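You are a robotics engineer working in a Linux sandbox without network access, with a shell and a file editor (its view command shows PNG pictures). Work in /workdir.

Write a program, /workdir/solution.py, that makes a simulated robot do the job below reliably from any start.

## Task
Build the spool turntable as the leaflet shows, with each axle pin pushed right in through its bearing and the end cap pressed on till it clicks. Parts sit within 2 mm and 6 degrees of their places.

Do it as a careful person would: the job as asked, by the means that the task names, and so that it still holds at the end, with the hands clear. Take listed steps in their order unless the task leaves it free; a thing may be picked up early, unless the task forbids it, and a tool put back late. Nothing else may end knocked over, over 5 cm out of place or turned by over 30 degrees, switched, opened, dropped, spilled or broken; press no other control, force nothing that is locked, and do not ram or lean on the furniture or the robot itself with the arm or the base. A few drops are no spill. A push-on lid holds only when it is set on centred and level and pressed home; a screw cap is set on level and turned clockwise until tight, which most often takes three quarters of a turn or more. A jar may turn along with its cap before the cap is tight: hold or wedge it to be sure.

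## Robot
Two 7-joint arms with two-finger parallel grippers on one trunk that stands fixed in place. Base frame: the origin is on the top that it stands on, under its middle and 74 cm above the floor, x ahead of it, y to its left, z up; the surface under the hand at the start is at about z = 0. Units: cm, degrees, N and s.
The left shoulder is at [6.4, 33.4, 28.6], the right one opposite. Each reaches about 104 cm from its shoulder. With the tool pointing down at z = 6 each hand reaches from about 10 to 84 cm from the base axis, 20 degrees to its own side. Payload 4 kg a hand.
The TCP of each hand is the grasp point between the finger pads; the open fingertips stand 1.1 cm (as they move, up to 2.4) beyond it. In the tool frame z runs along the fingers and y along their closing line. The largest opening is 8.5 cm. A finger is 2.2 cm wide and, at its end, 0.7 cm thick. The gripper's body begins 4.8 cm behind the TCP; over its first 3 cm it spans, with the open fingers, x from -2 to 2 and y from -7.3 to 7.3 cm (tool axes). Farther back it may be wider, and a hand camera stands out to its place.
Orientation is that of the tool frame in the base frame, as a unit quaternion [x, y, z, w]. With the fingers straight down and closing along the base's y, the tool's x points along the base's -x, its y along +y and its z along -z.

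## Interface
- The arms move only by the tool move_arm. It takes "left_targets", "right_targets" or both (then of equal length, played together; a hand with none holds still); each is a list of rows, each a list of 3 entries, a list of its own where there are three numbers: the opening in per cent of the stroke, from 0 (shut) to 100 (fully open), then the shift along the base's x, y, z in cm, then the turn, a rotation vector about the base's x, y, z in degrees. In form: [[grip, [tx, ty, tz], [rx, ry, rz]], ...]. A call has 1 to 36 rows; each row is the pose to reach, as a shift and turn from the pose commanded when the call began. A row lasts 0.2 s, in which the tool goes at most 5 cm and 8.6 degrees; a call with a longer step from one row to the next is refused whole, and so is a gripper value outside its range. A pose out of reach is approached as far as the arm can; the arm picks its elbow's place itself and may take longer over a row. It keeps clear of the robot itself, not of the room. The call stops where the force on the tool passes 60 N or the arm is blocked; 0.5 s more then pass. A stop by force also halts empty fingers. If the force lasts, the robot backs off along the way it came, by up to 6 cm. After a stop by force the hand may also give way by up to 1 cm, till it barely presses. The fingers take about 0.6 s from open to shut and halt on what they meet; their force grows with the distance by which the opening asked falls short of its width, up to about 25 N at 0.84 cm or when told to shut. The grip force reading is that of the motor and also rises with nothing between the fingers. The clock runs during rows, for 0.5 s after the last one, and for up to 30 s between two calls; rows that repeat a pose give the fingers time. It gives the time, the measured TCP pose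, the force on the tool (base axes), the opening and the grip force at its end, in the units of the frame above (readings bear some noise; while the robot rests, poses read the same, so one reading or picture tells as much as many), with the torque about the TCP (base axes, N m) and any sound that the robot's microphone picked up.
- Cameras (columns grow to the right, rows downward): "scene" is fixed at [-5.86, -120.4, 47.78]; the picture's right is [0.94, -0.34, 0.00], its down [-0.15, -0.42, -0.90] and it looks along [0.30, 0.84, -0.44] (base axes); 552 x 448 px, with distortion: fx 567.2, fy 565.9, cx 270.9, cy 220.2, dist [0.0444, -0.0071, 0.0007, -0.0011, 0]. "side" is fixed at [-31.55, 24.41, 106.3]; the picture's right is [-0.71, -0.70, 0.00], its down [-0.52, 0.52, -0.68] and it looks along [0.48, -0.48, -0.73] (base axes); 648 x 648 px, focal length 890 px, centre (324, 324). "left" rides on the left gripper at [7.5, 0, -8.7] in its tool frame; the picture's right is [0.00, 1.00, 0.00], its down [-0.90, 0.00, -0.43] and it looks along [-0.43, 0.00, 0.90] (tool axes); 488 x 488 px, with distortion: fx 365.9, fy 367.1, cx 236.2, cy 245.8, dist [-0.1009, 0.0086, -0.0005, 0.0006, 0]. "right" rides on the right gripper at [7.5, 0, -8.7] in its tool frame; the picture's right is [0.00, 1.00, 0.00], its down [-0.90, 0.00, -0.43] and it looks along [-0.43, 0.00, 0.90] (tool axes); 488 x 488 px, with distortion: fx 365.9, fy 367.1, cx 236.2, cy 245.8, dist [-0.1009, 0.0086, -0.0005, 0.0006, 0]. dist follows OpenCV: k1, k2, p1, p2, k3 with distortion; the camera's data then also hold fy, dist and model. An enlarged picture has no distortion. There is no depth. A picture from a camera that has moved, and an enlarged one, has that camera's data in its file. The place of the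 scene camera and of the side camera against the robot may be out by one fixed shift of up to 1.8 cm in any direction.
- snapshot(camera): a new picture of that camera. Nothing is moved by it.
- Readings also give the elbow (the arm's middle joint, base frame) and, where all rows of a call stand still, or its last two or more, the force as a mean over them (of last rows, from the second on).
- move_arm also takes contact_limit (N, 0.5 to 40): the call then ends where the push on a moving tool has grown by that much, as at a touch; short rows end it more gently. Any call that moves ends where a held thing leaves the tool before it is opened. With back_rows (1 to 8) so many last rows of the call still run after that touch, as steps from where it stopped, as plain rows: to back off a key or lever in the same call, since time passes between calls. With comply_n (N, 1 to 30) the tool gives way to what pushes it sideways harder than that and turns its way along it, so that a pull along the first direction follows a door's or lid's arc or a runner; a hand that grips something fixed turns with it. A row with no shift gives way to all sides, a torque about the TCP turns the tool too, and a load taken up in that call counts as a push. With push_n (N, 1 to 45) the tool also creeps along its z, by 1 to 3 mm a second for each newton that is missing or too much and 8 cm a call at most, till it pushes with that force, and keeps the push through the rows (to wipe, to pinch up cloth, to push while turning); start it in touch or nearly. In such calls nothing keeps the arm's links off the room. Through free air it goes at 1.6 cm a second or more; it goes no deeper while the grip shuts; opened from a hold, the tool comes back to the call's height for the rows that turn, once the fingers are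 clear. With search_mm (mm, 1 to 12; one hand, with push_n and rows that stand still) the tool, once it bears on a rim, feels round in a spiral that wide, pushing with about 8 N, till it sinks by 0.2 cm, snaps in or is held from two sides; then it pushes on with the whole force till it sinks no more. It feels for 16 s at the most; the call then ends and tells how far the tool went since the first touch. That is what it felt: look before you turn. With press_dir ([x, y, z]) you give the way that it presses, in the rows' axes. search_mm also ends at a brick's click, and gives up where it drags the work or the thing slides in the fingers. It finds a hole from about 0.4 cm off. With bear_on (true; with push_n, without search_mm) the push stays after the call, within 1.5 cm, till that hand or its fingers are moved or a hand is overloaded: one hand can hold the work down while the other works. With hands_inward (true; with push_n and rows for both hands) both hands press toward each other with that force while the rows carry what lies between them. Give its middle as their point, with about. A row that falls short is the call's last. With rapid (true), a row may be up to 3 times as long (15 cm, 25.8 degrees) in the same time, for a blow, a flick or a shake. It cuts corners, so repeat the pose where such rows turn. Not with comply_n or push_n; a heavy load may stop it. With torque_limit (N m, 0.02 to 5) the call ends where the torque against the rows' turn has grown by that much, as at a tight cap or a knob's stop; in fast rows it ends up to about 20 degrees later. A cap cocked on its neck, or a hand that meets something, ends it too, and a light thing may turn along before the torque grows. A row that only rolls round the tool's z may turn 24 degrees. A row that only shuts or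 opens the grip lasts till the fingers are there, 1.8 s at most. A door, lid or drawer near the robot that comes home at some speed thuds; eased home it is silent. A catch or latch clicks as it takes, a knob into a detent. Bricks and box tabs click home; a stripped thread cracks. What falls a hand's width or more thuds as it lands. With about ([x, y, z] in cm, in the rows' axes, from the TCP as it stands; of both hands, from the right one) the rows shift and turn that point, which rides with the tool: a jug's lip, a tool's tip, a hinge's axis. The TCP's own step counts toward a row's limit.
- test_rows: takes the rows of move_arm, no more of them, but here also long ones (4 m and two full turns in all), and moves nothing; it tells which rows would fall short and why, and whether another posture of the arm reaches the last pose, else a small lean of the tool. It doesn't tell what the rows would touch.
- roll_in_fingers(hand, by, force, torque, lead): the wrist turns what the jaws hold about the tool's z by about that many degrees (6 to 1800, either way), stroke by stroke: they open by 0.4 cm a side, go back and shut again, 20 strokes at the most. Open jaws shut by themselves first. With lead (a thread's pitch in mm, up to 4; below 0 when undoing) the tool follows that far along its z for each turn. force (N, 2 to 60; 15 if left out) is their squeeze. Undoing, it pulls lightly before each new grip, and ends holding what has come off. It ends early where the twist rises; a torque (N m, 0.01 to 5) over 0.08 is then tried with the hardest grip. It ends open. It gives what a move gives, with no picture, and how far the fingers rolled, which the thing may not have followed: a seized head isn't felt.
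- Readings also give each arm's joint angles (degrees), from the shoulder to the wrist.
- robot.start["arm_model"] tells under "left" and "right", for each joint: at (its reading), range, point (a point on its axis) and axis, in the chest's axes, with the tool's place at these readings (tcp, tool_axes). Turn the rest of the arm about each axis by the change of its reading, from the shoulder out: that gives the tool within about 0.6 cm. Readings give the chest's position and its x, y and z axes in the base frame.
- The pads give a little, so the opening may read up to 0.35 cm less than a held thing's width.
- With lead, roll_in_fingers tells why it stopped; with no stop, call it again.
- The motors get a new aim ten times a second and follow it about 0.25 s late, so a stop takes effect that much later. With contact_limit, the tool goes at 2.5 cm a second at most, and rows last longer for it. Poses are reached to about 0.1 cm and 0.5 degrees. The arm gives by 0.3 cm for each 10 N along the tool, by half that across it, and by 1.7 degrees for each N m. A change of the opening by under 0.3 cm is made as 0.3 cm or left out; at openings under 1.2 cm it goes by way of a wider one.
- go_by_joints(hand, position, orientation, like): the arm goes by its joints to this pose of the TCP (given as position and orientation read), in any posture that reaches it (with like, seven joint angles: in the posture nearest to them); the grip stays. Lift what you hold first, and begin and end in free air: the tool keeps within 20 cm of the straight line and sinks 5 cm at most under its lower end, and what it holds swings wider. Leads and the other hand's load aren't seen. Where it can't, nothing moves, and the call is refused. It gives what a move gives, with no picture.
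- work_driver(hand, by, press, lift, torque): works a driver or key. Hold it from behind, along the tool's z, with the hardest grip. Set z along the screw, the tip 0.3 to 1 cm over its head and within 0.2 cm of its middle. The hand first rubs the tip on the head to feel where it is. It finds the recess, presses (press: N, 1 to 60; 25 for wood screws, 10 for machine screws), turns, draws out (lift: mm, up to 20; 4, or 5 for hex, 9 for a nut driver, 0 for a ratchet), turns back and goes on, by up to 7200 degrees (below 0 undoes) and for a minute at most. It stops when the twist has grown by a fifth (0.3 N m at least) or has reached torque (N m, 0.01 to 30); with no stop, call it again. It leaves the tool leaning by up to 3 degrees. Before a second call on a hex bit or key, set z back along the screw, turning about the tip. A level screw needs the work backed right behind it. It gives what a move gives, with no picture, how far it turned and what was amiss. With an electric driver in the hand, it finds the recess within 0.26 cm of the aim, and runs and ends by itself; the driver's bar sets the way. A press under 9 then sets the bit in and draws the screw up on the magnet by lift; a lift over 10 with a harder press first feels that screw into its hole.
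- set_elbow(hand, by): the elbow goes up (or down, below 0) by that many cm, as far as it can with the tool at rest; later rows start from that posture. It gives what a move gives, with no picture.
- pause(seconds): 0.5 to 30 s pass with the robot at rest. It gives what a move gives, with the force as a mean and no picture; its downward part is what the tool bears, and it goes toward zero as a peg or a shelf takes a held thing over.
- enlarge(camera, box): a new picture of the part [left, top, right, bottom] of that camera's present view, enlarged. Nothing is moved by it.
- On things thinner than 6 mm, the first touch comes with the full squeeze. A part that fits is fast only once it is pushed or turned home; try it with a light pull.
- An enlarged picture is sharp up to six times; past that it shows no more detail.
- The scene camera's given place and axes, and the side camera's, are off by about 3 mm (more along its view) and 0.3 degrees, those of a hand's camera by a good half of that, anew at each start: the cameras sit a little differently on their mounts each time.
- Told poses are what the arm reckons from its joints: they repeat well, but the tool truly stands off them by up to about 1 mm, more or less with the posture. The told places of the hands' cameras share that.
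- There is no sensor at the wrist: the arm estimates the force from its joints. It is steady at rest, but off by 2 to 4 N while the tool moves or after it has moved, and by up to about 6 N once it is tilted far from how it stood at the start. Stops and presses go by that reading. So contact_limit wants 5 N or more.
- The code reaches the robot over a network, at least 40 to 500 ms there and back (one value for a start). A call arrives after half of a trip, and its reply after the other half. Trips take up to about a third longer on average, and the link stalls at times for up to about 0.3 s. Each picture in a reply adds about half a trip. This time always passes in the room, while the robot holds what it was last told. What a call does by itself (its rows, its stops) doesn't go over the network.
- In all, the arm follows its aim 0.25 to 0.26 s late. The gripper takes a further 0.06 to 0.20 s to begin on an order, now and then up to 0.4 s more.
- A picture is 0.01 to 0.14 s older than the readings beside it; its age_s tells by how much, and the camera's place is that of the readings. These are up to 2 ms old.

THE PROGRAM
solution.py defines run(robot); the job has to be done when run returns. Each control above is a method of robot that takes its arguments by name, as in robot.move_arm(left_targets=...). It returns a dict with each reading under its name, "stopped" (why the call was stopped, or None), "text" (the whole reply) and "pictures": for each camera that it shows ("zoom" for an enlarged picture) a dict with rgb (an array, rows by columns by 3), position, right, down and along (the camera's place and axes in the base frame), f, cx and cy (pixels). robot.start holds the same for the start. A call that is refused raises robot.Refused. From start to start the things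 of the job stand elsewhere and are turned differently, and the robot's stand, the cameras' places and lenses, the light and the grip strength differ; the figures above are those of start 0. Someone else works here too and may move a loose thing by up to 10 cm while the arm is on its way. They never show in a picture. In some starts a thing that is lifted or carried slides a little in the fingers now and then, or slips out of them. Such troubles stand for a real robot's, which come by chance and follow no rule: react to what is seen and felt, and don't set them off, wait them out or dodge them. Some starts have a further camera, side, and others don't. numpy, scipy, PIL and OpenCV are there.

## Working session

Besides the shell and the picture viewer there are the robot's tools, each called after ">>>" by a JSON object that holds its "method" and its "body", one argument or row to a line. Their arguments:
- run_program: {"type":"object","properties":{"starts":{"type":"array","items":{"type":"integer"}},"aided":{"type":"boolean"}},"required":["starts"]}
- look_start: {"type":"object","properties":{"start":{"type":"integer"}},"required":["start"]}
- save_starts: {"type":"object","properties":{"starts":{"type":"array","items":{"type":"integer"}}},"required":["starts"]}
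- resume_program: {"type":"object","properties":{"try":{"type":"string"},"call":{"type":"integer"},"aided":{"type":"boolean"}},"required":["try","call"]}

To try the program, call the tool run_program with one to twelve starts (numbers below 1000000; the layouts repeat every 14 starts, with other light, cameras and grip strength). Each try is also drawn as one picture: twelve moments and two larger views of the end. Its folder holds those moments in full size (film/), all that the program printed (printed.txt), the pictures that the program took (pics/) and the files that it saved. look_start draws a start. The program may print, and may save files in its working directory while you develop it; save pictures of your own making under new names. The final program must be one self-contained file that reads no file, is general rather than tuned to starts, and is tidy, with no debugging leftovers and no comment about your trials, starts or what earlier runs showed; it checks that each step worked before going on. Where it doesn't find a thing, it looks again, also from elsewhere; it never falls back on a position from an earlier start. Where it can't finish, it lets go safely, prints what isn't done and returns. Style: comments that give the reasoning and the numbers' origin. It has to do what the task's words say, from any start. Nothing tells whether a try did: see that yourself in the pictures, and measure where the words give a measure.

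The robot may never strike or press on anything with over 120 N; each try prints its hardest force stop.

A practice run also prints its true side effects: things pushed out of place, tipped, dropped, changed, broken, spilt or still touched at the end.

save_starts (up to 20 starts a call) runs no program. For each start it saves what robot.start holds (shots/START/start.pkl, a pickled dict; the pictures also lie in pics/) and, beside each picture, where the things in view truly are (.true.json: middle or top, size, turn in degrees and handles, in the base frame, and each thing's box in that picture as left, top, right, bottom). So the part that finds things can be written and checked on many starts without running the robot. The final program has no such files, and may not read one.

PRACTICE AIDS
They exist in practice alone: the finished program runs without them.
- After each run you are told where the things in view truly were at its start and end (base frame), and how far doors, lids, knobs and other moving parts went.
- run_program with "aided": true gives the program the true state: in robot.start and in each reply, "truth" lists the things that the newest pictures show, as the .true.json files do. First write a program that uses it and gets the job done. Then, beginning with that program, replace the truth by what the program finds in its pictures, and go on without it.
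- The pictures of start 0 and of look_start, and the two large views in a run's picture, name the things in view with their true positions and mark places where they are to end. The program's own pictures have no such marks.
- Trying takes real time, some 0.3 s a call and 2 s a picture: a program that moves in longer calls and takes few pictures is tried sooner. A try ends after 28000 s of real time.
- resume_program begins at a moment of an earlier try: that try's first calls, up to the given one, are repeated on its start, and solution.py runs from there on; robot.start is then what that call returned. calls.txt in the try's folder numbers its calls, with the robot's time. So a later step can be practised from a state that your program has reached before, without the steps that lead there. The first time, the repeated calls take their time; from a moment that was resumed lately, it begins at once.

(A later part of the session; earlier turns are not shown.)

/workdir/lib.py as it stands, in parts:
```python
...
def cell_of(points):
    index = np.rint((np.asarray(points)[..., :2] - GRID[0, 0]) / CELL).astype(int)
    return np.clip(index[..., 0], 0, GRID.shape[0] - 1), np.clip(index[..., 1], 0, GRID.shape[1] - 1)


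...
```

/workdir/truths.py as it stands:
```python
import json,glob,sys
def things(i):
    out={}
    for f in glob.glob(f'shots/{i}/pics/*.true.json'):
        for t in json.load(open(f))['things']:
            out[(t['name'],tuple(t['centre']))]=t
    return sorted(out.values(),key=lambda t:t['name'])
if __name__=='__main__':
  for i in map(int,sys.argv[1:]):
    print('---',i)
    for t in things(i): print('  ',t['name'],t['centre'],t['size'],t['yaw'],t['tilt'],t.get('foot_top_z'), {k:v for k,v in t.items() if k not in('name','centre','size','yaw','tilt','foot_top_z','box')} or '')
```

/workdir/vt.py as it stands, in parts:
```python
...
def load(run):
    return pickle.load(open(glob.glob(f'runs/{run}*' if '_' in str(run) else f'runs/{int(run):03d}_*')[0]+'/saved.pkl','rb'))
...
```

```bash
cd /workdir; cat lg; ./lg 030_start22 | tail -n 25 | cut -c1-220; echo; ./lg 030_start14 | tail -n 70 | cut -c1-220
```

```text
#!/bin/bash
# lg RUN [from] [to]: condensed log
f=$(ls -d /workdir/runs/$1* | head -1)/log.txt
awk -v a=${2:-0} -v b=${3:-99999} '$1>=a && $1<=b' $f | sed -E 's/^ *([0-9]+) +([0-9]+)\.[0-9] +/\1 \2 /; s/  +/ /g; s/ [0-9.]+s$//; s/\[ /[/g; s/ \]/]/g; s/-0\. /0 /g; s/([^0-9])0\.([0-9])/\1.\2/g' 
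367 473 PICK platter right -> the platter cost .4 at [26.76 -42.93 .05] [150. 7. -1.]
369 477 mv r 13 [27.32 -43.45 7.77] [150 7 -1] F [.1 -.4 1.4] w 6.44 q [-10 23 23 137 -18 31 18] 
371 478 see#95 locate r platter s=.83 L=58 d=[.04 .17 .01] a=.7 z=.05 err [-.01 .03 .05] T [26.8, -42.8, 1.1] y174 t0
372 480 mv r 2 [27.28 -43.03 5.82] [150 8 0] F [.4 -1.5 -1.] w 6.44 q [-11 26 20 138 -21 27 19] 
373 482 mv r 7 feel [26.98 -42.85 2.82] [150 8 0] F [-1.4 -2.2 -.3] w 6.44 q [-16 32 15 139 -26 19 23] 
375 483 see#96 locate r platter s=.76 L=55 d=[-.01 -.01 .02] a=.7 z=.07 err [-.01 .03 .07] T [26.8, -42.8, 1.1] y174 t0
376 485 mv r 2 [26.98 -42.85 2.84] [150 8 0] F [-.1 -1. -.5] w 5.19 q [-16 32 15 139 -25 19 23] 
377 486 mv r 3 [27.04 -42.88 4.84] [150 8 0] F [.5 -.8 -2.3] w 5.19 q [-12 28 18 138 -22 24 20] 
379 487 see#97 measure_load r platter s=.77 L=52 d=[-.01 -.01 -.03] a=.2 z=2.04 err [-.06 0 .04] T [26.9, -42.8, 3.1] y174 t0
379 487 PLACE the platter
381 491 mv r 16 [25.11 -21.21 10.41] [-142 7 0] F [.5 -1.8 -2.6] w 5.19 q [33 16 2 136 0 35 6] 
383 492 see#98 measure_load r platter s=.78 L=52 d=[.01 .01 -.41] a=.4 z=7.23 err [-.03 -.04 .13] T [25.0, -21.3, 8.2] y-117 t0
384 494 mv r 1 [25.17 -21.08 10.4] [-142 8 0] F [-1.5 -.6 -.6] w 5.19 q [34 17 2 136 0 36 6] 
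385 495 mv r 2 feel [25.16 -21.22 9.55] [-142 8 0] F [1.9 -2. -1.1] w 5.19 q [33 18 2 136 0 33 6] 
387 496 see#99 measure_load r platter s=.85 L=53 d=[.03 .03 -.04] a=.5 z=6.33 err [.03 .08 .03] T [25.0, -21.4, 7.4] y-117 t0
388 497 mv r 1 [25.16 -21.22 9.68] [-142 7 0] F [-.2 -1. -1.2] w 5.19 q [34 18 2 137 1 33 5] 
389 500 mv r 13 feel [25.12 -21.21 5.98] [-142 7 0] F [.8 .2 -.1] w 5.19 q [33 25 1 139 0 24 6] 
390 501 mv r 2 [25.12 -21.22 5.97] [-142 7 0] F [.8 .2 .8] w 5.81 q [33 25 1 139 0 24 6] 
391 503 mv r 7 [25.57 -20.86 10.93] [-142 7 0] F [0. -1.6 -2.4] w 5.81 q [35 16 3 135 0 37 7] 
391 503 INSPECT platter
393 505 see#100 locate r platter s=.88 L=57 d=[-.03 -.04 .01] a=1.9 z=2.75 err [-.05 -.05 .05] T [25.0, -21.3, 3.8] y-117 t0
394 505 see#101 inspect r platter s=.93 L=57 d=[-.03 .02 .04] a=.4 z=2.75 err [-.05 -.04 .05] T [25.0, -21.3, 3.8] y-117 t0
394 505 -> misfit the platter [.04 .03 .15]
396 515 mv r 24 [24.37 -63.98 28.88] [122 1 0] F [-.1 .1 -1.4] w 5.81 q [-23 11 44 100 -8 73 11] 
397 517 mv r 7 [12.8 -71.48 33.03] [100 0 0] F [.2 -1.2 0.] w 5.81 q [-38 15 55 91 -12 81 14] 

389 698 !! pick the left hand has no way to the pin
389 698 RECOVER 
391 702 PICK pin left -> a spare place cost .5 at [18.7 -34. .77] [128. 0 0.]
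393 713 mv l 24 [25.65 9.84 20.54] [158 0 0] F [2.6 -.1 -.3] w 4.76 q [36 8 -14 119 2 53 -30] 
394 718 mv l 21 [18.95 -33.92 7.63] [128 0 0] F [1.7 -.4 -1.] w 4.76 q [74 65 -16 42 15 75 -34] 
396 719 see#100 locate l pin s=.93 L=11 d=[.03 .1 .04] a=.6 z=.81 err [-.01 .03 .11] T [18.9, -33.8, .7] y-141 t90
397 721 mv l 1 [18.95 -33.82 5.59] [129 0 1] F [.9 -.3 1.] w 4.76 q [74 66 -16 42 15 73 -34] 
398 723 mv l 7 feel [18.86 -33.69 2.5] [129 0 0] F [.9 -.2 -.1] w 4.76 q [74 68 -16 45 16 69 -34] 
400 725 see#101 locate l pin s=.90 L=12 d=[0 -.02 -.01] a=.2 z=.80 err [-.01 .01 .1] T [18.9, -33.8, .7] y-141 t90
401 727 mv l 2 [18.86 -33.73 2.54] [129 0 0] F [.8 -.3 0.] w 3.47 q [74 68 -16 45 16 69 -34] 
402 728 mv l 3 [18.82 -33.76 4.5] [129 0 0] F [.9 .8 -.4] w 3.47 q [74 67 -16 44 15 71 -34] 
404 730 see#102 measure_load l pin s=.85 L=9 d=[.04 .05 -.06] a=.6 z=2.70 err [-.01 .13 .1] T [18.9, -33.9, 2.6] y-148 t90
404 730 PLACE a spare place
406 735 mv l 18 [39.54 -9.93 10.01] [90 -1 0] F [.5 -1.2 -.2] w 3.47 q [36 46 -28 82 24 56 20] 
408 737 see#103 measure_load l pin s=.93 L=9 d=[-.01 -.08 .03] a=.9 z=8.27 err [-.01 .03 .07] T [39.6, -10.1, 8.2] y-52 t91
409 739 mv l 2 [39.7 -9.8 6.45] [90 -1 0] F [.3 0. -.5] w 3.47 q [36 49 -27 84 25 52 20] 
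410 741 mv l 7 feel [39.56 -9.93 3.48] [90 -1 0] F [.9 -.7 .6] w 3.47 q [37 52 -26 85 26 48 19] 
412 742 see#104 measure_load l pin s=.95 L=9 d=[.04 .12 -.1] a=1.3 z=1.65 err [.03 .06 .04] T [39.6, -10.0, 1.6] y-68 t90
413 744 mv l 1 [39.49 -9.97 3.55] [90 -1 -1] F [1.6 0. 1.1] w 3.47 q [38 52 -25 85 27 48 18] 
414 745 mv l 1 [39.74 -9.91 3.56] [90 -1 -1] F [.9 -1.2 .4] w 3.47 q [38 52 -25 85 26 48 18] 
415 747 mv l 4 feel [39.56 -9.99 2.56] [90 -1 0] F [1.2 -.3 1.2] w 3.47 q [37 53 -25 86 27 46 18] 
416 748 mv l 2 [39.56 -9.97 2.44] [90 -1 0] F [1.1 .1 .7] w 4.1 q [37 53 -25 86 27 46 18] 
417 751 mv l 7 [39.48 -9.83 7.47] [90 -1 0] F [.7 .2 1.6] w 4.1 q [36 48 -27 84 25 52 20] 
417 751 PICK pin right -> axle pin 1 cost .4 at [39.45 -10. .7] [0 0. 0.]
419 758 mv l 24 [39.53 33.33 24.98] [168 0 0] F [2.2 0. .3] w 4.1 q [-12 8 -12 109 2 63 10] 
420 761 mv l 15 [33.53 60.57 32.99] [-105 0 0] F [2.4 2.3 -.5] w 4.1 q [-34 11 15 90 -3 79 -26] 
422 768 mv r 24 [38.31 -41.84 18.9] [-107 0 0] F [-1.2 -.1 1.] w 2.81 q [-1 12 18 117 -5 51 94] 
423 773 mv r 21 [38.12 -10.08 7.58] [0 0 0] F [-.6 1. 1.1] w 2.81 q [28 32 -10 114 9 34 136] 
425 774 see#105 locate r pin s=1.00 L=10 d=[-.05 -.15 .04] a=.4 z=.74 err [0 .05 .04] T [39.6, -10.2, .7] y128 t90
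426 776 mv r 2 [38.08 -10.14 5.59] [0 0 0] F [-.7 1.4 2.1] w 2.81 q [29 34 -9 116 10 31 135] 
427 778 mv r 6 feel [38.04 -10.09 2.64] [-1 0 0] F [-.9 .7 1.7] w 2.81 q [29 38 -8 116 11 27 134] 
429 780 see#106 locate r pin s=.99 L=10 d=[.03 -.01 .02] a=.1 z=.76 err [.03 .04 .06] T [39.6, -10.2, .7] y128 t90
430 782 mv r 2 [38.05 -10.09 2.66] [-1 0 0] F [-.8 .7 1.8] w 1.6 q [29 38 -8 116 11 27 134] 
431 783 mv r 3 [38.04 -10.14 4.64] [-1 0 0] F [-1.1 -.8 -.9] w 1.6 q [28 36 -9 115 10 30 134] 
433 785 see#107 measure_load r pin s=.98 L=7 d=[.01 .07 -.02] a=.8 z=2.72 err [.03 -.05 .02] T [39.6, -10.1, 2.7] y156 t90
433 785 PLACE axle pin 1
435 792 mv r 24 [37.7 -39.59 16.73] [-102 0 0] F [-1.3 1.7 .9] w 1.6 q [0 13 14 121 -4 46 95] 
436 798 mv r 24 [25.81 -64.53 10.01] [96 0 0] F [-1.5 0. .6] w 1.6 q [-21 34 52 119 -38 45 13] 
437 799 mv r 1 [25.91 -64.57 10.] [97 -1 0] F [-1.5 1.3 .5] w 1.6 q [-21 34 52 119 -38 45 14] 
439 800 see#108 locate r base s=.84 L=24 d=[.07 .06 -.03] a=.7 z=-.02 err [-.02 .04 -.02] T [24.9, -54.9, 3.0] y126 t0
440 800 see#109 measure_load r pin s=.97 L=7 d=[-.02 .03 .02] a=.3 z=8.09 err [-.09 -.04 .09] T [25.8, -62.9, 8.0] y-14 t90
441 803 mv r 2 [25.96 -64.53 6.42] [97 0 0] F [-2. .7 .7] w 1.6 q [-25 38 47 121 -44 40 18] 
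442 805 mv r 6 feel [26.11 -64.44 3.47] [97 0 0] F [-1.1 1.3 .8] w 1.6 q [-28 41 43 122 -49 36 22] 
444 806 see#110 measure_load r pin s=.97 L=7 d=[.04 -.03 .04] a=.4 z=1.60 err [.03 -.05 .1] T [25.9, -62.8, 1.5] y98 t90
445 806 see#111 locate r base s=.76 L=13 d=[-.03 -.02 .03] a=.2 z=.01 err [-.05 .03 .01] T [24.9, -54.9, 3.0] y126 t0
446 809 mv r 1 [25.96 -64.49 3.45] [98 -1 0] F [-.6 .6 .3] w 1.6 q [-28 41 42 122 -50 35 24] 
447 810 mv r 1 [26.04 -64.55 3.37] [97 0 0] F [-1.2 1.5 1.9] w 1.6 q [-28 41 43 122 -49 36 23] 
448 811 mv r 1 [26.12 -64.42 3.37] [97 0 0] F [-.6 .3 .7] w 1.6 q [-28 41 43 122 -49 36 23] 
449 812 mv r 1 [26.06 -64.56 3.45] [97 0 0] F [-.3 .8 .5] w 1.6 q [-28 41 43 122 -49 36 23] 
450 814 mv r 4 feel [25.94 -63.51 3.48] [98 0 -1] F [-.1 -1.6 4.7] w 1.6 q [-28 40 42 124 -50 35 24] 
452 815 see#112 base_gave_way r base s=.76 L=12 d=[-.06 .14 0.] a=.0 z=-.02 err [-.08 .08 -.02] T [24.9, -54.8, 3.0] y127 t0
453 818 mv r 6 feel [25.75 -62.03 3.48] [97 0 0] F [-.3 -4.7 4.3] w 1.6 q [-26 39 42 126 -50 33 23] 
454 820 mv r 2 [25.74 -62.01 3.48] [97 0 0] F [-.4 .1 -.1] w 2.15 q [-26 39 42 126 -50 33 23] 
455 822 mv r 6 [25.64 -61.82 8.34] [97 0 0] F [-1.3 .6 -1.1] w 2.15 q [-20 33 50 124 -40 40 15] 
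455 822 INSPECT pin
457 824 see#113 locate r base s=.83 L=34 d=[-.01 .17 .01] a=1.1 z=-.01 err [.01 .06 -.01] T [24.8, -54.6, 3.0] y127 t0
458 824 see#114 inspect r pin s=1.00 L=6 d=[-.07 -.15 .05] a=1.5 z=1.62 err [-.08 .01 .03] T [25.6, -60.4, 1.6] y93 t92
458 824 -> misfit axle pin 1 [.14 .1 1.53]
458 824 PUSH_PIN_HOME 
460 830 mv r 17 [25.58 -60.32 8.34] [7 0 0] F [-.1 .6 1.] w 4.45 q [-6 44 73 127 -56 54 -58] 
462 831 see#115 locate r base s=.90 L=67 d=[.06 0 .02] a=.8 z=.01 err [.07 .06 .01] T [24.8, -54.6, 3.0] y127 t0
463 835 mv r 10 feel [25.52 -60.33 3.33] [7 0 0] F [-.9 .2 2.1] w 4.45 q [-12 50 65 129 -66 49 -51] 
464 836 mv r 2 [25.54 -60.33 3.38] [7 0 0] F [-1.1 .8 2.3] w 3.47 q [-12 50 65 129 -66 49 -51] 
465 838 mv r 2 [25.54 -60.33 3.37] [7 0 0] F [-.6 .1 1.7] w 4.06 q [-12 50 65 129 -66 49 -51] 
466 840 mv r 7 [25.54 -60.34 8.46] [7 0 0] F [-2. .4 -.2] w 4.06 q [-6 44 73 127 -56 54 -58] 
466 840 INSPECT pin
468 841 see#116 locate r base s=.88 L=68 d=[-.01 .01 -.02] a=.0 z=-.01 err [.05 -.03 -.01] T [24.8, -54.5, 3.0] y127 t0
469 841 see#117 inspect r pin s=.91 L=6 d=[-.02 -.05 -.01] a=.9 z=1.58 err [-.05 .01 -.01] T [25.6, -60.3, 1.6] y112 t92
469 841 -> misfit axle pin 1 [.05 .02 1.7]
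471 851 mv r 18 [12.87 -71.48 33.03] [100 0 0] F [-.5 .8 -.4] w .0 q [-32 17 64 91 -15 82 17] 
```

View /workdir/runs/030_start14/film.png

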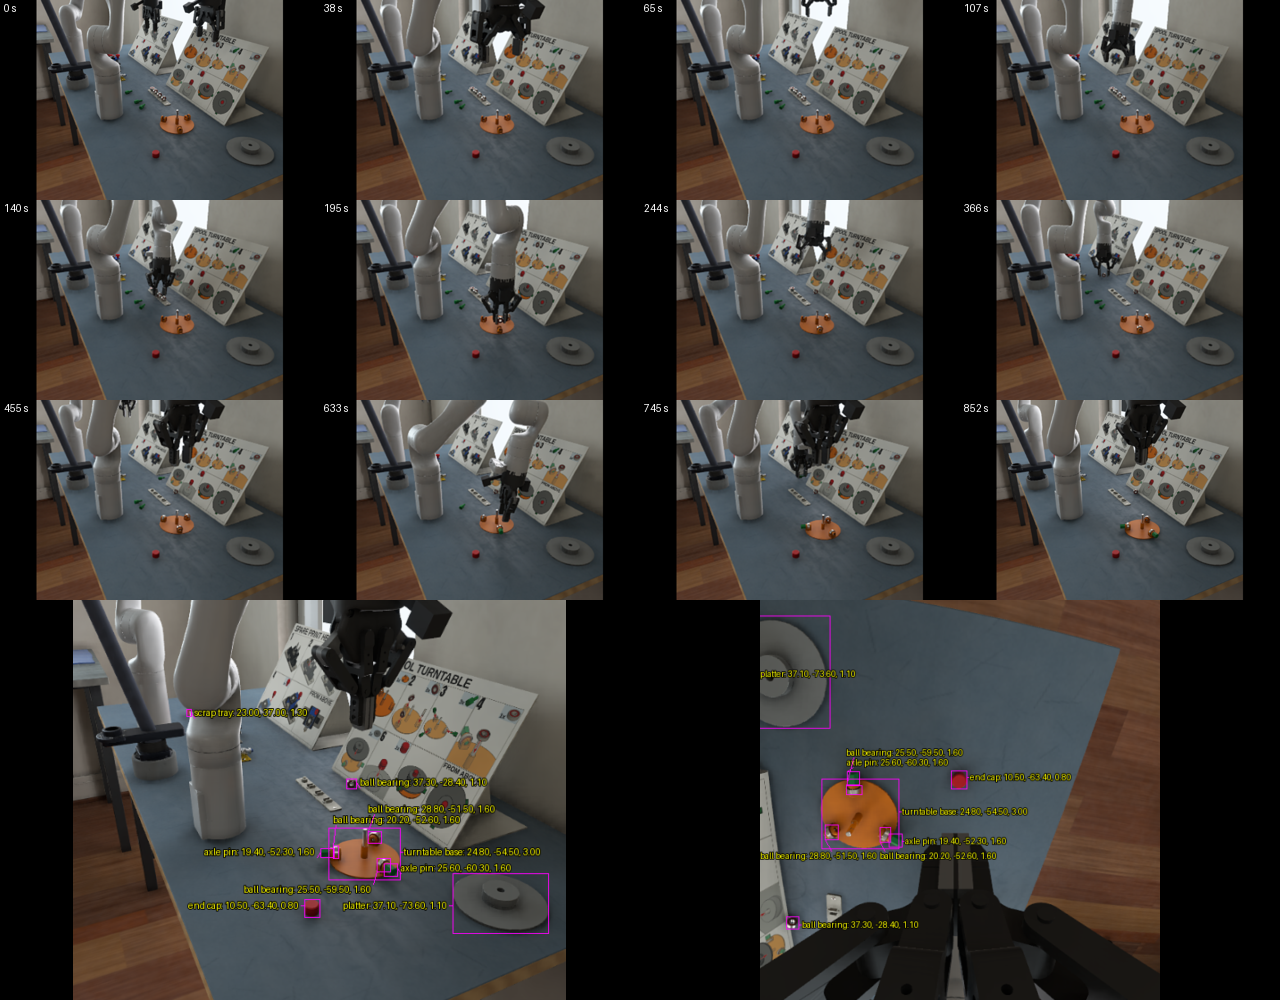

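```bash
cd /workdir; ./lg 030_start14 | grep -v " mv \| see#\|wide#" | cut -c1-200; echo; ./lg 030_start22 | grep -v " mv \|wide#" | head -n 32 | cut -c1-200
```

```text
0 0 SURVEY 
52 86 IDENTIFY base [24.75 -51.]
56 92 IDENTIFY pin [18.4 -18.44]
60 99 IDENTIFY pin [18.6 -29.1]
61 99 IDENTIFY pin [18.48 -34.05]
65 108 IDENTIFY platter [37. -73.75]
69 116 IDENTIFY cap [10.29 -63.22]
73 122 -> mounts [(2, [-.07, .18, -.27], .34), (7, [.15, -.04, .01], .34)]
73 122 PICK bearing right -> bearing 1 in its fork cost .3 at [28.97 -28.83 1.5] [-90. 7. -7.]
86 146 PLACE bearing 1 in its fork
100 167 INSPECT bearing
103 168 -> misfit bearing 1 in its fork [.13 .06 .99]
103 168 PICK bearing right -> bearing 3 in its fork cost .3 at [28.97 -32.83 1.5] [-90. 0. -7.]
115 188 PLACE bearing 3 in its fork
128 208 INSPECT bearing
131 210 -> misfit bearing 3 in its fork [.15 .08 .42]
131 210 PICK bearing right -> bearing 2 in its fork cost .5 at [28.97 -24.83 1.5] [-90. 7. -7.]
143 229 PLACE bearing 2 in its fork
145 233 !! place the right arm stopped: stopped in row 10 (right hand): the held thing left the tool; the commanded pose is now the measured one
145 233 RECOVER 
149 239 SEARCH bearing
163 257 PICK bearing left -> a spare place cost 5.0 at [28.97 -21.43 1.6] [45. -45. 0.]
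180 318 PLACE a spare place
180 318 PUT_DOWN 
180 318 PLACE a spare place
180 318 PLACE a spare place
193 339 PICK bearing right -> bearing 2 in its fork cost .4 at [33. -3. 1.1] [-120. 8. 0.]
209 372 PLACE bearing 2 in its fork
225 398 INSPECT bearing
228 399 -> misfit bearing 2 in its fork [.1 .02 1.69]
228 399 PICK pin left -> a spare place cost .0 at [18.63 -18.46 .76] [-166. 0. 0.]
243 429 PLACE a spare place
254 447 PICK pin right -> axle pin 3 cost .3 at [39.45 -10. .7] [180. 0. 0.]
266 473 !! pick the pin is not where it was
266 473 RECOVER 
269 478 SEARCH pin
281 495 PICK pin left -> a spare place cost .0 at [18.81 -29.13 .75] [-176. 0. 0.]
297 536 PLACE a spare place
308 554 PICK pin right -> axle pin 3 cost .6 at [39.45 -10. .7] [0 0. 0.]
324 588 PLACE axle pin 3
344 623 INSPECT pin
347 625 -> misfit axle pin 3 [.13 .05 .83]
347 625 PUSH_PIN_HOME 
355 642 INSPECT pin
358 643 -> misfit axle pin 3 [.05 .01 1.14]
358 643 MOVE_BASE 
358 643 PICK base right -> a handier place cost .1 at [24.83 -50.89 .02] [-165. 8. -0.]
374 680 INSPECT bearing
376 680 -> misfit bearing 3 in its fork [.07 .07 .7]
376 680 INSPECT bearing
378 680 -> misfit bearing 1 in its fork [-.02 .01 1.75]
378 680 INSPECT bearing
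380 680 -> misfit bearing 2 in its fork [.08 .06 1.22]
380 680 INSPECT pin
382 680 -> misfit axle pin 3 [.03 .01 .37]
382 680 PICK pin left -> a spare place cost .0 at [18.7 -34. .77] [-142. 0. 0.]
385 695 test left hand would fall short: row 22 (row 22: the arm would meet the other arm; short by 1.1 cm and 1.0 degrees; another posture of the arm reaches the last pose)
387 698 test left hand would fall short: row 22 (row 22: the arm would meet the other arm; short by 1.1 cm and 1.0 degrees; another posture of the arm reaches the last pose)
388 698 test left hand would fall short: row 21 (row 21: the arm would meet the other arm; short by 1.5 cm and .0 degrees; another posture of the arm reaches the last pose)
389 698 test left hand would fall short: row 21 (row 21: the arm would meet the other arm; short by 1.0 cm and 1.0 degrees; another posture of the arm reaches the last pose)
389 698 !! pick the left hand has no way to the pin
389 698 RECOVER 
391 702 PICK pin left -> a spare place cost .5 at [18.7 -34. .77] [128. 0 0.]
404 730 PLACE a spare place
417 751 PICK pin right -> axle pin 1 cost .4 at [39.45 -10. .7] [0 0. 0.]
433 785 PLACE axle pin 1
455 822 INSPECT pin
458 824 -> misfit axle pin 1 [.14 .1 1.53]
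458 824 PUSH_PIN_HOME 
466 840 INSPECT pin
469 841 -> misfit axle pin 1 [.05 .02 1.7]

0 0 SURVEY 
50 70 see#10 measure_rack r bearing s=.97 L=16 d=[-.1 .03 .03] a=.7 z=1.63 err [.02 -.05 .03] T [29.0, 3.6, 1.6] y-90 t0
50 70 IDENTIFY base [25. -21.5]
54 74 see#11 identify r base s=.86 L=79 d=[-.05 .14 .03] a=3.5 z=.03 err [-.05 -.05 .03] T [25.0, -21.3, 3.0] y7 t0
54 74 IDENTIFY pin [5.66 -10.97]
58 80 see#12 identify r pin s=.99 L=10 d=[-.29 .14 .05] a=14.5 z=.75 err [-.04 -.01 .05] T [6.0, -11.1, .7] y165 t90
58 80 IDENTIFY pin [16.77 -3.65]
62 85 see#13 identify r pin s=.98 L=11 d=[-.33 .06 .07] a=15.7 z=.77 err [-.08 -.07 .07] T [17.1, -3.8, .7] y166 t90
62 85 IDENTIFY pin [20.32 -10.42]
63 85 see#14 identify r pin s=.98 L=11 d=[-.36 -.11 .06] a=15.6 z=.76 err [-.1 -.07 .06] T [20.7, -10.4, .7] y-164 t90
63 85 IDENTIFY platter [26.75 -42.75]
67 93 see#15 identify r platter s=.69 L=57 d=[.01 -.18 .05] a=1.0 z=.05 err [-.06 -.14 .05] T [26.8, -42.8, 1.1] y174 t0
67 93 IDENTIFY cap [20.66 54.68]
74 103 see#16 identify l cap s=.21 L=7 d=[.26 -.8 .01] a=4.3 z=1.11 err [4.61 99.58 .31] T [16.3, -45.7, .8] y170 t0
78 108 see#17 identify l cap s=.30 L=11 d=[.34 .06 -.01] a=6.7 z=1.09 err [4.7 100.44 .29] T [16.3, -45.7, .8] y170 t0
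78 108 IDENTIFY cap [16.23 -45.52]
84 117 see#18 identify r cap s=1.00 L=8 d=[.02 -.1 0.] a=3.3 z=.75 err [-.05 .08 -.05] T [16.3, -45.7, .8] y170 t0
84 117 -> mounts [(3, [-.07, .08, -.16], .11), (7, [.24, -.18, -.04], .17)]
84 117 PICK bearing left -> bearing 1 in its fork cost .0 at [29.02 -7.85 1.5] [90. 0 0.]
91 135 see#19 locate l bearing s=.88 L=9 d=[-.04 .07 .02] a=.8 z=1.52 err [.08 .02 .02] T [28.9, -7.8, 1.5] y0 t90
95 140 see#20 locate l bearing s=.92 L=10 d=[-.05 .01 .01] a=.4 z=1.53 err [.03 .02 .03] T [28.9, -7.8, 1.5] y0 t90
99 144 see#21 measure_load l bearing s=.86 L=12 d=[.08 0 0.] a=1.8 z=3.55 err [-.01 .02 .05] T [29.0, -7.8, 3.5] y-2 t90
99 144 PLACE bearing 1 in its fork
103 151 see#22 locate l base s=.77 L=42 d=[-.05 .05 -0.] a=.3 z=.02 err [-.09 -.01 .02] T [25.0, -21.3, 3.0] y7 t0
104 151 see#23 measure_load l bearing s=.89 L=13 d=[.03 .01 .04] a=1.5 z=5.15 err [.02 .03 .15] T [29.0, -18.4, 5.0] y94 t88
108 155 see#24 measure_load l bearing s=.86 L=12 d=[-.03 -.02 -0.] a=1.6 z=3.92 err [-.01 .05 .12] T [28.9, -18.4, 3.8] y119 t90
109 155 see#25 locate l base s=.81 L=34 d=[0 0. -0.] a=.1 z=.02 err [-.09 -.01 .02] T [25.0, -21.3, 3.0] y7 t0
114 163 INSPECT bearing
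116 164 see#26 locate l base s=.89 L=44 d=[-.03 -.01 -.02] a=.1 z=.00 err [-.02 -.03 0.] T [24.9, -21.3, 3.0] y7 t0
117 164 see#27 inspect l bearing s=.93 L=7 d=[.09 .05 .11] a=.7 z=1.70 err [-.03 .01 .1] T [29.0, -18.3, 1.6] y127 t90
117 164 -> misfit bearing 1 in its fork [.11 .11 .65]
117 164 PICK bearing left -> bearing 2 in its fork cost .0 at [29.02 -3.85 1.5] [90. 0 0.]
```

```bash
cd /workdir; cat > t/t30.py <<'E'
from vt import *
import pickle, sys, glob
ims=[]
for r in sys.argv[1:]:
    d=pickle.load(open(glob.glob(f'runs/{r}')[0]+'/rec.pkl','rb'))
    h=d['heights']; im=cv2.applyColorMap(np.clip(h*9,0,255).astype(np.uint8),cv2.COLORMAP_VIRIDIS)
    seen={}
    for rec in d['rec']:
        for t in rec['truth'] or []: seen[(t['name'],tuple(np.round(t['centre'][:2])))]=t
    last=d['rec'][-1]['truth']
    for t in seen.values():
        if t['centre'][2]<1.7 and t['name'] in ('axle pin','ball bearing','end cap'):
            i,j=cell_of(np.array(t['centre'])); cv2.circle(im,(int(j),int(i)),3,{'axle pin':(0,255,0),'ball bearing':(255,255,255),'end cap':(0,0,255)}[t['name']],-1)
    ims.append(im[::-1,::-1])
cv2.imwrite('pics/m.png',cv2.resize(np.vstack(ims),None,fx=1.4,fy=1.4,interpolation=cv2.INTER_NEAREST))
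E
./py t/t30.py 030_start14 030_start22; ./lg 030_start14 145 180 | grep -v " mv " | cut -c1-200;  ./lg 030_start14 254 281 | grep -v " mv " | cut -c1-200
```

```text
145 233 !! place the right arm stopped: stopped in row 10 (right hand): the held thing left the tool; the commanded pose is now the measured one
145 233 RECOVER 
149 239 SEARCH bearing
154 245 wide#38 r
155 245 see#39 triangulate r bearing s=.85 L=14 d=[.3 .36 .15] a=13.5 z=1.25 err [.02 -.05 .15] T [37.3, -28.4, 1.1] y168 t90
156 245 see#40 triangulate r bearing s=.31 L=8 d=[.49 -.44 -.14] a=41.4 z=.51 err [-3.78 4.39 -1.09] T [23.1, -55.9, 1.6] y-19 t90
157 245 see#41 triangulate r bearing s=.17 L=13 d=[.57 -.2 -.12] a=26.9 z=.53 err [-3.28 2.83 -1.07] T [23.1, -55.9, 1.6] y-19 t90
158 245 see#42 triangulate r bearing s=.02 L=18 d=[.34 1.36 .06] a=3.4 z=5.10 err [-7.81 -3.93 4.] T [37.3, -28.4, 1.1] y168 t90
159 245 see#43 triangulate r bearing s=.16 L=10 d=[.32 0. .05] a=21.8 z=1.45 err [-7.64 -5.09 .35] T [37.3, -28.4, 1.1] y168 t90
163 257 see#44 triangulate r bearing s=.88 L=13 d=[-.03 .05 -.05] a=1.6 z=1.21 err [-.01 0 .11] T [37.3, -28.4, 1.1] y168 t90
163 257 PICK bearing left -> a spare place cost 5.0 at [28.97 -21.43 1.6] [45. -45. 0.]
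171 305 see#45 locate l bearing s=.98 L=17 d=[.02 .07 .04] a=2.7 z=1.64 err [-.01 .04 .04] T [29.0, -21.4, 1.6] y-90 t0
175 311 see#46 locate l bearing s=.99 L=17 d=[-.01 .02 -0.] a=.4 z=1.64 err [-.02 .06 .04] T [29.0, -21.4, 1.6] y-90 t0
180 318 see#47 measure_load l bearing s=.99 L=15 d=[0. -.09 -.15] a=2.9 z=3.45 err [-.06 0. -.05] T [29.0, -21.4, 3.5] y-90 t0
180 318 PLACE a spare place
180 318 PUT_DOWN 
180 318 PLACE a spare place
180 318 PLACE a spare place
254 447 PICK pin right -> axle pin 3 cost .3 at [39.45 -10. .7] [180. 0. 0.]
262 468 see#64 locate r pin s=.99 L=11 d=[.09 -.04 .07] a=.4 z=.77 err [.04 -.04 .07] T [39.7, -10.0, .7] y178 t90
266 473 see#65 locate r pin s=.00 L=10 d=[-.1 -.01 0.] a=.1 z=.78 err [-7.36 1.35 .08] T [47.0, -11.4, .7] y180 t90
266 473 !! pick the pin is not where it was
266 473 RECOVER 
269 478 SEARCH pin
274 484 wide#66 r
275 484 see#67 triangulate r pin s=.97 L=11 d=[-.09 -.01 .13] a=1.8 z=.83 err [.04 -.09 .14] T [47.0, -11.4, .7] y180 t90
276 484 see#68 triangulate r pin s=.00 L=10 d=[-.17 -.01 0.] a=5.5 z=.78 err [-7.43 1.36 .09] T [47.0, -11.4, .7] y180 t90
277 484 see#69 triangulate r pin s=.00 L=9 d=[-.07 -.13 -.1] a=6.5 z=1.47 err [-7.51 1.23 .96] T [47.0, -11.4, .7] y180 t90
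281 495 see#70 triangulate r pin s=.95 L=10 d=[.08 -.02 -.15] a=3.1 z=.68 err [.12 -.1 -.01] T [47.0, -11.4, .7] y180 t90
281 495 PICK pin left -> a spare place cost .0 at [18.81 -29.13 .75] [-176. 0. 0.]
```

View /workdir/pics/m.png

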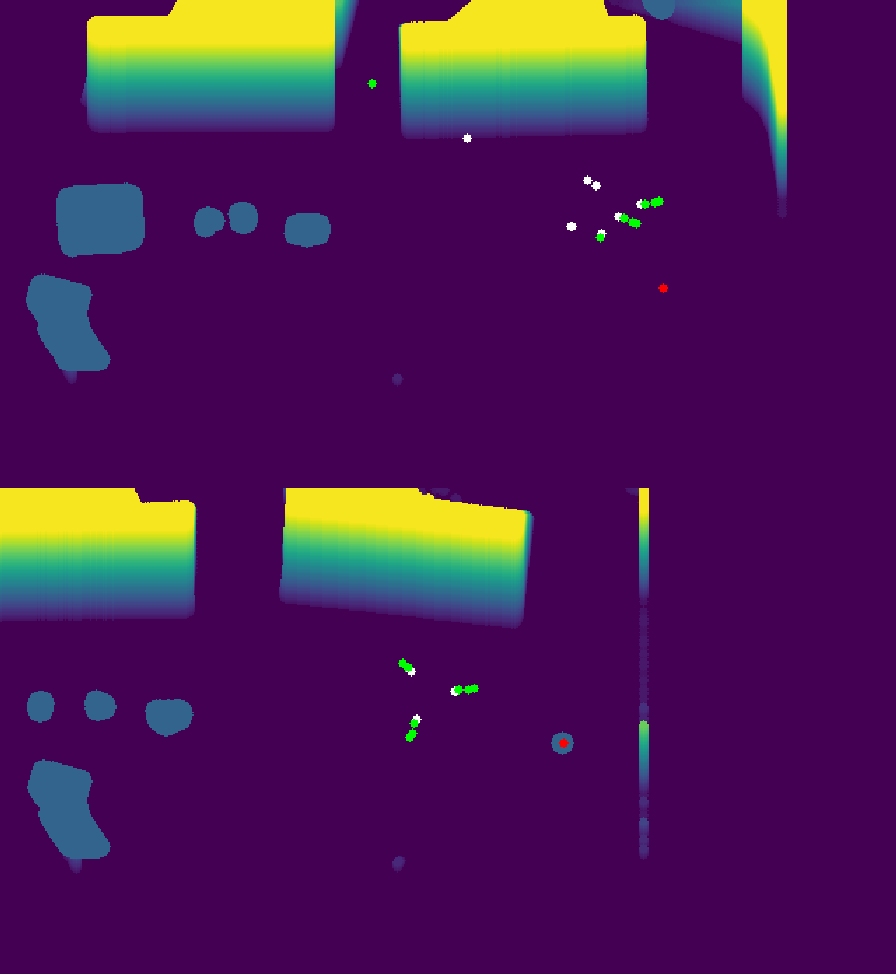

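```bash
cd /workdir; cat t/fake.py; cat vt.py | head -40
```

```text
# dev: kinematic stand-in for the robot, with perfect sight. ./py t/fake.py LAYOUT[:SEED] ...
import sys,time,io,contextlib
from vt import *
def wrap(a): return (a + 180) % 360 - 180
from truths import things
from harness import world
EXTRA={3:[dict(name='end cap',centre=[6.8,-41.4,.8],yaw=0,tilt=0)],12:[dict(name='axle pin',centre=[5.8,-18.3,.7],yaw=157,tilt=90)]}
class Refused(Exception): pass
class Kin:
    def __init__(s,m,chest):
        s.at=np.array(m['at']); s.q=s.at.copy(); s.lim=np.array(m['range']); s.p=np.array(m['point'])+chest; s.a=[unit(np.array(a)) for a in m['axis']]
        s.T0=pose(np.array(m['tcp'])+chest,Rotation.from_matrix(np.array(m['tool_axes']).T).as_matrix()); s.cmd=s.T0.copy(); s.w=8.5; s.held=None
    def fk(s,q):
        T=np.eye(4); J=[]
        for p,a,d in zip(s.p,s.a,q-s.at):
            J.append((apply(T,p),T[:3,:3]@a)); R=turn(a,d); T=T@pose(p-R@p,R)
        T=T@s.T0
        return T,np.array([np.r_[np.cross(a,T[:3,3]-p),a*30] for p,a in J]).T
    def ik(s,q,G):
        q=q.copy()
        for _ in range(12):
            T,J=s.fk(q); e=np.r_[G[:3,3]-T[:3,3],30*np.radians(rotation_vector(G[:3,:3]@T[:3,:3].T))]
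            if norm(e)<.01: break
            q=np.clip(q+np.degrees(J.T@np.linalg.solve(J@J.T+.5*np.eye(6),e*min(1,1.5/norm(e)))),*s.lim.T)
        return q,norm(e)
class Fake:
    Refused=Refused
    def __init__(s,i,seed):
        s.start=pickle.load(open(f'shots/{i}/start.pkl','rb')); s.rng=np.random.RandomState(seed); s.seed=seed; s.t=0; s.notes=[]; s.high={}
        s.k={h:Kin(s.start['arm_model'][h],np.array(s.start['chest position'])) for h in('left','right')}
        ts=things(i)+EXTRA.get(i,[]); s.parts=[Part(k,true_pose(t,k)) for k,n in NAMES.items() for t in ts if t['name']==n]
        _,s.room,_=world(i); s.room.parts=s.parts; s.base=s.parts[0]; s.movers=int(0<seed<100); s.drops=0; s.nclose=0; s.when=s.rng.randint(0,9)
    def reply(s,text='',stopped=None):
        r=dict(text=text,stopped=stopped,t=s.t)
        for h,k in s.k.items():
            T=k.fk(k.q)[0]; r.update({h+'_position':T[:3,3],h+'_orientation':Rotation.from_matrix(T[:3,:3]).as_quat(),h+'_width':k.w,h+'_contact_force':[0,0,0],h+'_joint angles':k.q})
            if k.held:
                if k.held is s.base: s.move(s.base,T@k.g)
                k.held.pose=T@k.g
        return r
    def on_base(s): return [p for p in s.parts if p is not s.base and level_distance(place_of(p.pose),place_of(s.base.pose))<6.3 and not any(k.held is p for k in s.k.values())]
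    def move(s,p,F):
        D=F@inverse(p.pose)
        for o in [p]+(s.on_base() if p is s.base else []): o.pose=D@o.pose
    def coworker(s,p):
        for _ in range(200):
            F=pose(place_of(p.pose)+heading(s.rng.rand()*360)*s.rng.uniform(4,10),turn(Z,s.rng.uniform(-25,25))@p.pose[:3,:3])
            if p.kind=='bearing': F=resting_poses('bearing',place_of(F))[0]
            pts=apply(F,PART_POINTS[p.kind]); pts[:,2]=np.maximum(pts[:,2],1.6)
            if s.room.is_free(pts,np.full(len(pts),1.5),[p]+(s.on_base() if p is s.base else [])): s.notes.append(f'moved {p.kind} to {place_of(F).round()}'); s.move(p,F); return
    def drop(s,p):
        R=s.rng; c=place_of(p.pose); B=place_of(s.base.pose)
        for n in range(500):
            xy=c[:2]+R.randn(2)*(2+n/50); r=level_distance(xy,B); fs=resting_poses(p.kind,xy)
            F=fs[-1] if s.seed>=2000 else fs[0] if R.rand()<.35 and s.seed<1000 else fs[R.randint(len(fs))]; F=pose(place_of(F),turn(Z,R.rand()*360)@F[:3,:3])
            if p.kind=='platter':
                if r<11:
                    d=unit(np.r_[xy-B[:2],0]); F=pose(B+d*7.3+2.0*Z,turn(np.cross(Z,d),17))
                    if level_distance(place_of(F),[6.4,-33.4])>12.3: break
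                    continue
            elif r<5.7: F=shifted(F,(.37 if p.kind!='cap' else 3.1 if r>3.7 else 4.9)*Z)
            pts=apply(F,PART_POINTS[p.kind]); pts[:,2]+=.05
            if s.room.is_free(pts,np.zeros(len(pts)),[p]): break
        p.pose=F; s.notes.append(f'drop {p.kind} r={r:.1f} ax={F[2,2]:.0f} z={F[2,3]:.1f}')
    def run(s,kw,commit):
        h='left' if 'left_targets' in kw else 'right'; k=s.k[h]; q=k.q; prev=k.cmd; short=False
        for g,t,r in kw[h+'_targets']:
            G=pose(k.cmd[:3,3]+t,Rotation.from_rotvec(r,degrees=True).as_matrix()@k.cmd[:3,:3])
            if commit and (norm(G[:3,3]-prev[:3,3])>5 or norm(rotation_vector(G[:3,:3]@prev[:3,:3].T))>8.6): raise Refused('step')
            q,e=k.ik(q,G); short|=e>.3; prev=G
            if commit and k.held and k.held.kind=='bearing': s.high[s.nclose]=max(s.high.get(s.nclose,0),round(G[2,3]))
        if not commit: return {h+' hand would fall short':short,'text':''}
        assert len(kw[h+'_targets'])<=36
        k.q=q; T=k.cmd=k.fk(q)[0]; s.t+=.6+.2*len(kw[h+'_targets']); w=g*.085; text=''
        if short: s.notes.append('SHORT')
        if k.held and k.held is not s.base and s.seed>=100 and T[2,3]>9 and s.drops<3 and (s.rng.rand()<.2 if s.seed<1000 else k.held.kind=='cap' and s.drops<1):
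            s.reply(); p,k.held,k.w=k.held,None,0; s.drops+=1; s.drop(p); return s.reply('','the held thing left the tool')
        if abs(q[2])>95 or q[1]<0: s.notes.append(f'FLIP {q.round()}')
        if not k.held and k.w==0 and g==0 and 'contact_limit' in kw and abs(t[2])<.3 and norm(t)>3:
            p=min(s.parts[1:],key=lambda p:norm(place_of(p.pose)-place_of(T)+t+2*Z)); p.pose=shifted(p.pose,np.array(t)*.9); s.notes.append('shoved')
            if p.kind=='pin' and p.pose[2,2]>.9: p.pose=shifted(resting_poses('pin',place_of(p.pose)+.4*np.array(t))[3],0*Z)
            if level_distance(place_of(p.pose),place_of(s.base.pose))>6.5: p.pose=shifted(p.pose,-apply(p.pose,PART_POINTS[p.kind])[:,2].min()*Z)
        if k.held and w>k.w:
            p,k.held=k.held,None
            if p.kind=='bearing' and 1.8<p.pose[2,3]<2.1: p.pose=shifted(p.pose,(1.6-p.pose[2,3])*Z)
            if level_distance(place_of(p.pose),place_of(s.base.pose))>8: p.pose=shifted(p.pose,-apply(p.pose,PART_POINTS[p.kind])[:,2].min()*Z)
        if not k.held:
            if g==0 and k.w>0:
                near=[p for p in s.parts if norm(apply(p.pose,GRIPS[p.kind][1]*Z)-apply(T,1.7*Z))<2.0 and k.w>held_width(p.kind,inverse(T)@p.pose)>k.w-1.4]
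                if near:
                    p=k.held=near[0]; k.g=inverse(T)@p.pose; w=held_width(p.kind,k.g); s.nclose+=1
                    if p.kind=='pin' and w<2 and s.rng.rand()<.5: w=1.4; k.g=shifted(k.g@SPINS[4],.25*Z)
            k.w=max(w,3.47) if 2.9<w<3.1 and k.w>4 else w
            if k.w==0 and T[2,3]<9.2: text='click'
        return s.reply(text)
    def move_arm(s,**kw): return s.run(kw,True)
    def test_rows(s,**kw): return s.run(kw,False)
    def pause(s,seconds): s.t+=seconds; return s.reply()
    def set_elbow(s,hand,by):
        k=s.k[hand]; G=k.fk(k.q)[0]
        while abs(k.q[2])>30:
            n=np.linalg.svd(k.fk(k.q)[1])[2][-1]; q,e=k.ik(k.q-3*n*np.sign(n[2]*k.q[2]),G)
            if abs(q[2])>abs(k.q[2])-.1: break
            k.q=q
        return s.reply()
def sight(self,arm,part,guesses,spread,reach,axes=None,shape=None):
    F=arm.robot; who=sys._getframe(1).f_code.co_name
    p=min((p for p in F.parts if p.kind==part.kind),key=lambda p:norm(place_of(p.pose)-place_of(guesses[0])))
    if F.movers and F.nclose>=F.when and who=='locate' and not part.seat and (p is F.base or F.rng.rand()<.5): F.movers=0; F.coworker(p)
    if norm(place_of(p.pose)-place_of(guesses[0]))>reach+(1.5 if who=='identify' else .4): return Fit(guesses[0],0,30)
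    T=p.pose
    if part.kind!='base' and who!='identify':
        T=min([T@f@sp for f in([pose(),FLIP] if part.kind=='bearing' else [pose()]) for sp in (SPINS[::8] if part.kind=='pin' else [None] ) for sp in [sp if sp is not None else pose(rotation=turn(Z,azimuth((inverse(T@f)@guesses[0])[:3,0])))]],key=lambda t:norm(t-guesses[0]))
    return Fit(T,1,30)
def survey(self):
    F=self.arms[0].robot
    for arm in self.arms:
        arm.go(shifted(arm.tool, max(PARK_HEIGHT - arm.tool[2, 3], 0) * Z), 3.0); arm.go(self.survey_pose(arm, *arm.coordinates(arm.tool)[[1, 5]]), 3.0)
    self.overview=True; n=len(list(self.sweep(0)))
    if n<10: F.notes.append(f'only {n} views')
    self.room.heights=F.room.heights; self.room.table=(GRID[...,1]>-68)&(GRID[...,0]>-5)&(GRID[...,0]<42); self.room.rack=F.room.rack
    for b,p in zip(self.bearings,[p for p in F.parts if p.kind=='bearing']): b.pose,b.found=p.pose.copy(),True
    for kind in('base','pin','platter','cap'):
        for a,p in zip([p for p in self.room.parts if p.kind==kind],[p for p in F.parts if p.kind==kind]):
            if not self.identify(a,place_of(p.pose)[:2]): F.notes.append('unseen '+kind)
def missing(self,part):
    F=self.arms[0].robot; known=[o for o in self.room.parts if o.found and o.kind==part.kind and o is not part]
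    return [p for p in F.parts if p.kind==part.kind and all(norm(place_of(p.pose)-place_of(o.pose))>.6 for o in known)][0]
def outlooks(self,part):
    p=missing(self,part)
    for arm in self.visits(place_of(p.pose)*[1,1,0],30,3):
        if not arm.load: arm.open_to(OPEN)
        yield arm,[p.pose[:2,3]]
def triangulate(self,part,seats):
    p=missing(self,part)
    for arm,_ in self.outlooks(part):
        for _ in self.visits(place_of(p.pose),22,2,sights=[place_of(p.pose)-arm.eye]): return p.pose.copy()
    raise Failure('no view of '+part.kind)
Scene.sight=sight; Scene.survey=survey; Scene.outlooks=outlooks; Scene.triangulate=triangulate; Arm.look=lambda s,*a:None
_pick=Job.pick; _lg=Job.let_go
def pick(self,plan):
    a=tool_angles(plan.part.pose@inverse(plan.grasp)); plan.arm.robot.seq.append(f"{plan.part.kind[:2].upper() if is_lengthwise(plan.grasp) else plan.part.kind[:2]}{plan.arm.name[0].upper()}{plan.cost:.1f}{'' if plan.seat.holder else '*'+(str([round(norm(place_of(plan.seat.pose)-place_of(plan.part.pose))),round(wrap(azimuth(plan.seat.pose[:3,0])-azimuth(plan.part.pose[:3,0])))]) if plan.part.kind=='base' else '')}({a[1]:.0f},{a[2]:.0f}"); _pick(self,plan)
def let_go(self,arm):
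    a=tool_angles(arm.tool); flat='!' if arm.load and arm.load.kind=='pin' and abs((azimuth(arm.load.pose[2])+60)%60-30)>5 else ''
    arm.robot.seq[-1]+=f">{a[1]:.0f},{a[2]:.0f}{flat})"; _lg(self,arm)
Job.pick=pick; Job.let_go=let_go
def one(arg):
    i,seed=(list(map(int,arg.split(':')))+[0])[:2]; F=Fake(i,seed); F.seq=[]; t=time.time(); out=io.StringIO()
    with contextlib.redirect_stdout(out): run(F)
    if 'built' not in out.getvalue(): pickle.dump([(p.kind,p.pose) for p in F.parts],open(f'/tmp/fail_{i}_{seed}.pkl','wb'))
    o=[l for l in out.getvalue().split('\n') if l and 'built' not in l and 'held thing' not in l and 'arm stopped' not in l]
    from collections import Counter
    return f"{arg} {'OK' if 'built' in out.getvalue() else 'FAIL'} {time.time()-t:.0f}s t={F.t:.0f} hi={list(F.high.values())} {' '.join([x for x in F.seq if not x.startswith('be') or VV][:14]) if VERB or 'built' not in out.getvalue() else len(F.seq)} {list(dict.fromkeys(F.notes))[:5] or ''} {[f'{n}x{l[:70]}' for l,n in Counter(x.replace('Trying again: ','') for x in o).items()] or ''}"
VV='-vv' in sys.argv; VERB=VV or '-v' in sys.argv
if __name__=='__main__':
    from multiprocessing import Pool
    with Pool(2) as p:
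        for l in p.imap(one,[a for a in sys.argv[1:] if a[0]!='-']): print(l,flush=True)
# dev: helpers for offline vision tests
import pickle,glob,importlib
from lib import *
import lib
np.set_printoptions(precision=3,suppress=True,linewidth=170)
def load(run):
    return pickle.load(open(glob.glob(f'runs/{run}*' if '_' in str(run) else f'runs/{int(run):03d}_*')[0]+'/saved.pkl','rb'))
def tool_of(r,h): return pose(r[h+'_position'],Rotation.from_quat(r[h+'_orientation']).as_matrix())
def pic(s,err=np.zeros(3)):
    tag,h,p,r,t=s
    return Picture(p,tool_of(r,h),r[h+'_width'],CAMERA_PLACE+err)
NAMES={'base':'turntable base','bearing':'ball bearing','pin':'axle pin','platter':'platter','cap':'end cap'}
def true_pose(t,kind):
    c=np.array(t['centre'],float)
    if kind=='base': return pose([c[0],c[1],0],turn(Z,t['yaw']+30))
    if kind=='platter': return pose(c-1.1*Z)
    if kind=='cap': return pose(c)
    if kind=='bearing': return pose(c) if t['tilt']<45 or t['tilt']>135 else pose(c,turn(Z,t['yaw']+90)@turn(Y,90))
    if kind=='pin':
        R=turn(Z,t['yaw']+180)@turn(Y,90)@turn(Z,90); return pose(c-0.25*R[:,2],R)
def trues(s,kind,T=None):
    return [true_pose(t,kind) for t in (T or s[4] or s[3].get('truth')) if t['name']==NAMES[kind]]
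def draw(P,items,others=(),k=2,text=''):
    im=cv2.resize((255*(P.rgb/255)**0.8)[:,:,::-1].astype('u1'),None,fx=k,fy=k,interpolation=cv2.INTER_CUBIC)
    for shape,fr in items:
        for solid,pts,n in visible_outlines(P,shape,fr,P.hand+list(others)):
            for u,v in P.project(pts): cv2.circle(im,(int(round((u+.5)*k-.5)),int(round((v+.5)*k-.5))),1 if k>1 else 0,(255,255,0),-1)
    im=im[::-1,::-1].copy(); cv2.putText(im,text,(4,16),0,.5,(0,255,255),1); return im
def sheet(ims,cols,size,f='pics/m.png'):
    ims=[cv2.resize(i,(size,size),interpolation=cv2.INTER_AREA) for i in ims]
    ims+=[np.zeros_like(ims[0])]*(-len(ims)%cols)
    cv2.imwrite(f,np.vstack([np.hstack(ims[i:i+cols]) for i in range(0,len(ims),cols)]))
def resid(P,shape,fr,others=()):
    out=[]
    for solid,pts,n in visible_outlines(P,shape,fr,P.hand+list(others)):
        c=P.colour(solid.colour) if solid.colour else None
        m,cl=nearest_edges(P,P.project(pts),n,8,1-c if solid.hole else c)
        g=cl>0.3
        if g.sum()>3: out.append(f"{shape.index(solid)}:{np.median(m[g])/P.scale(pts.mean(0))*10:+.2f}({g.sum()}/{len(g)})")
    return ' '.join(out)
```

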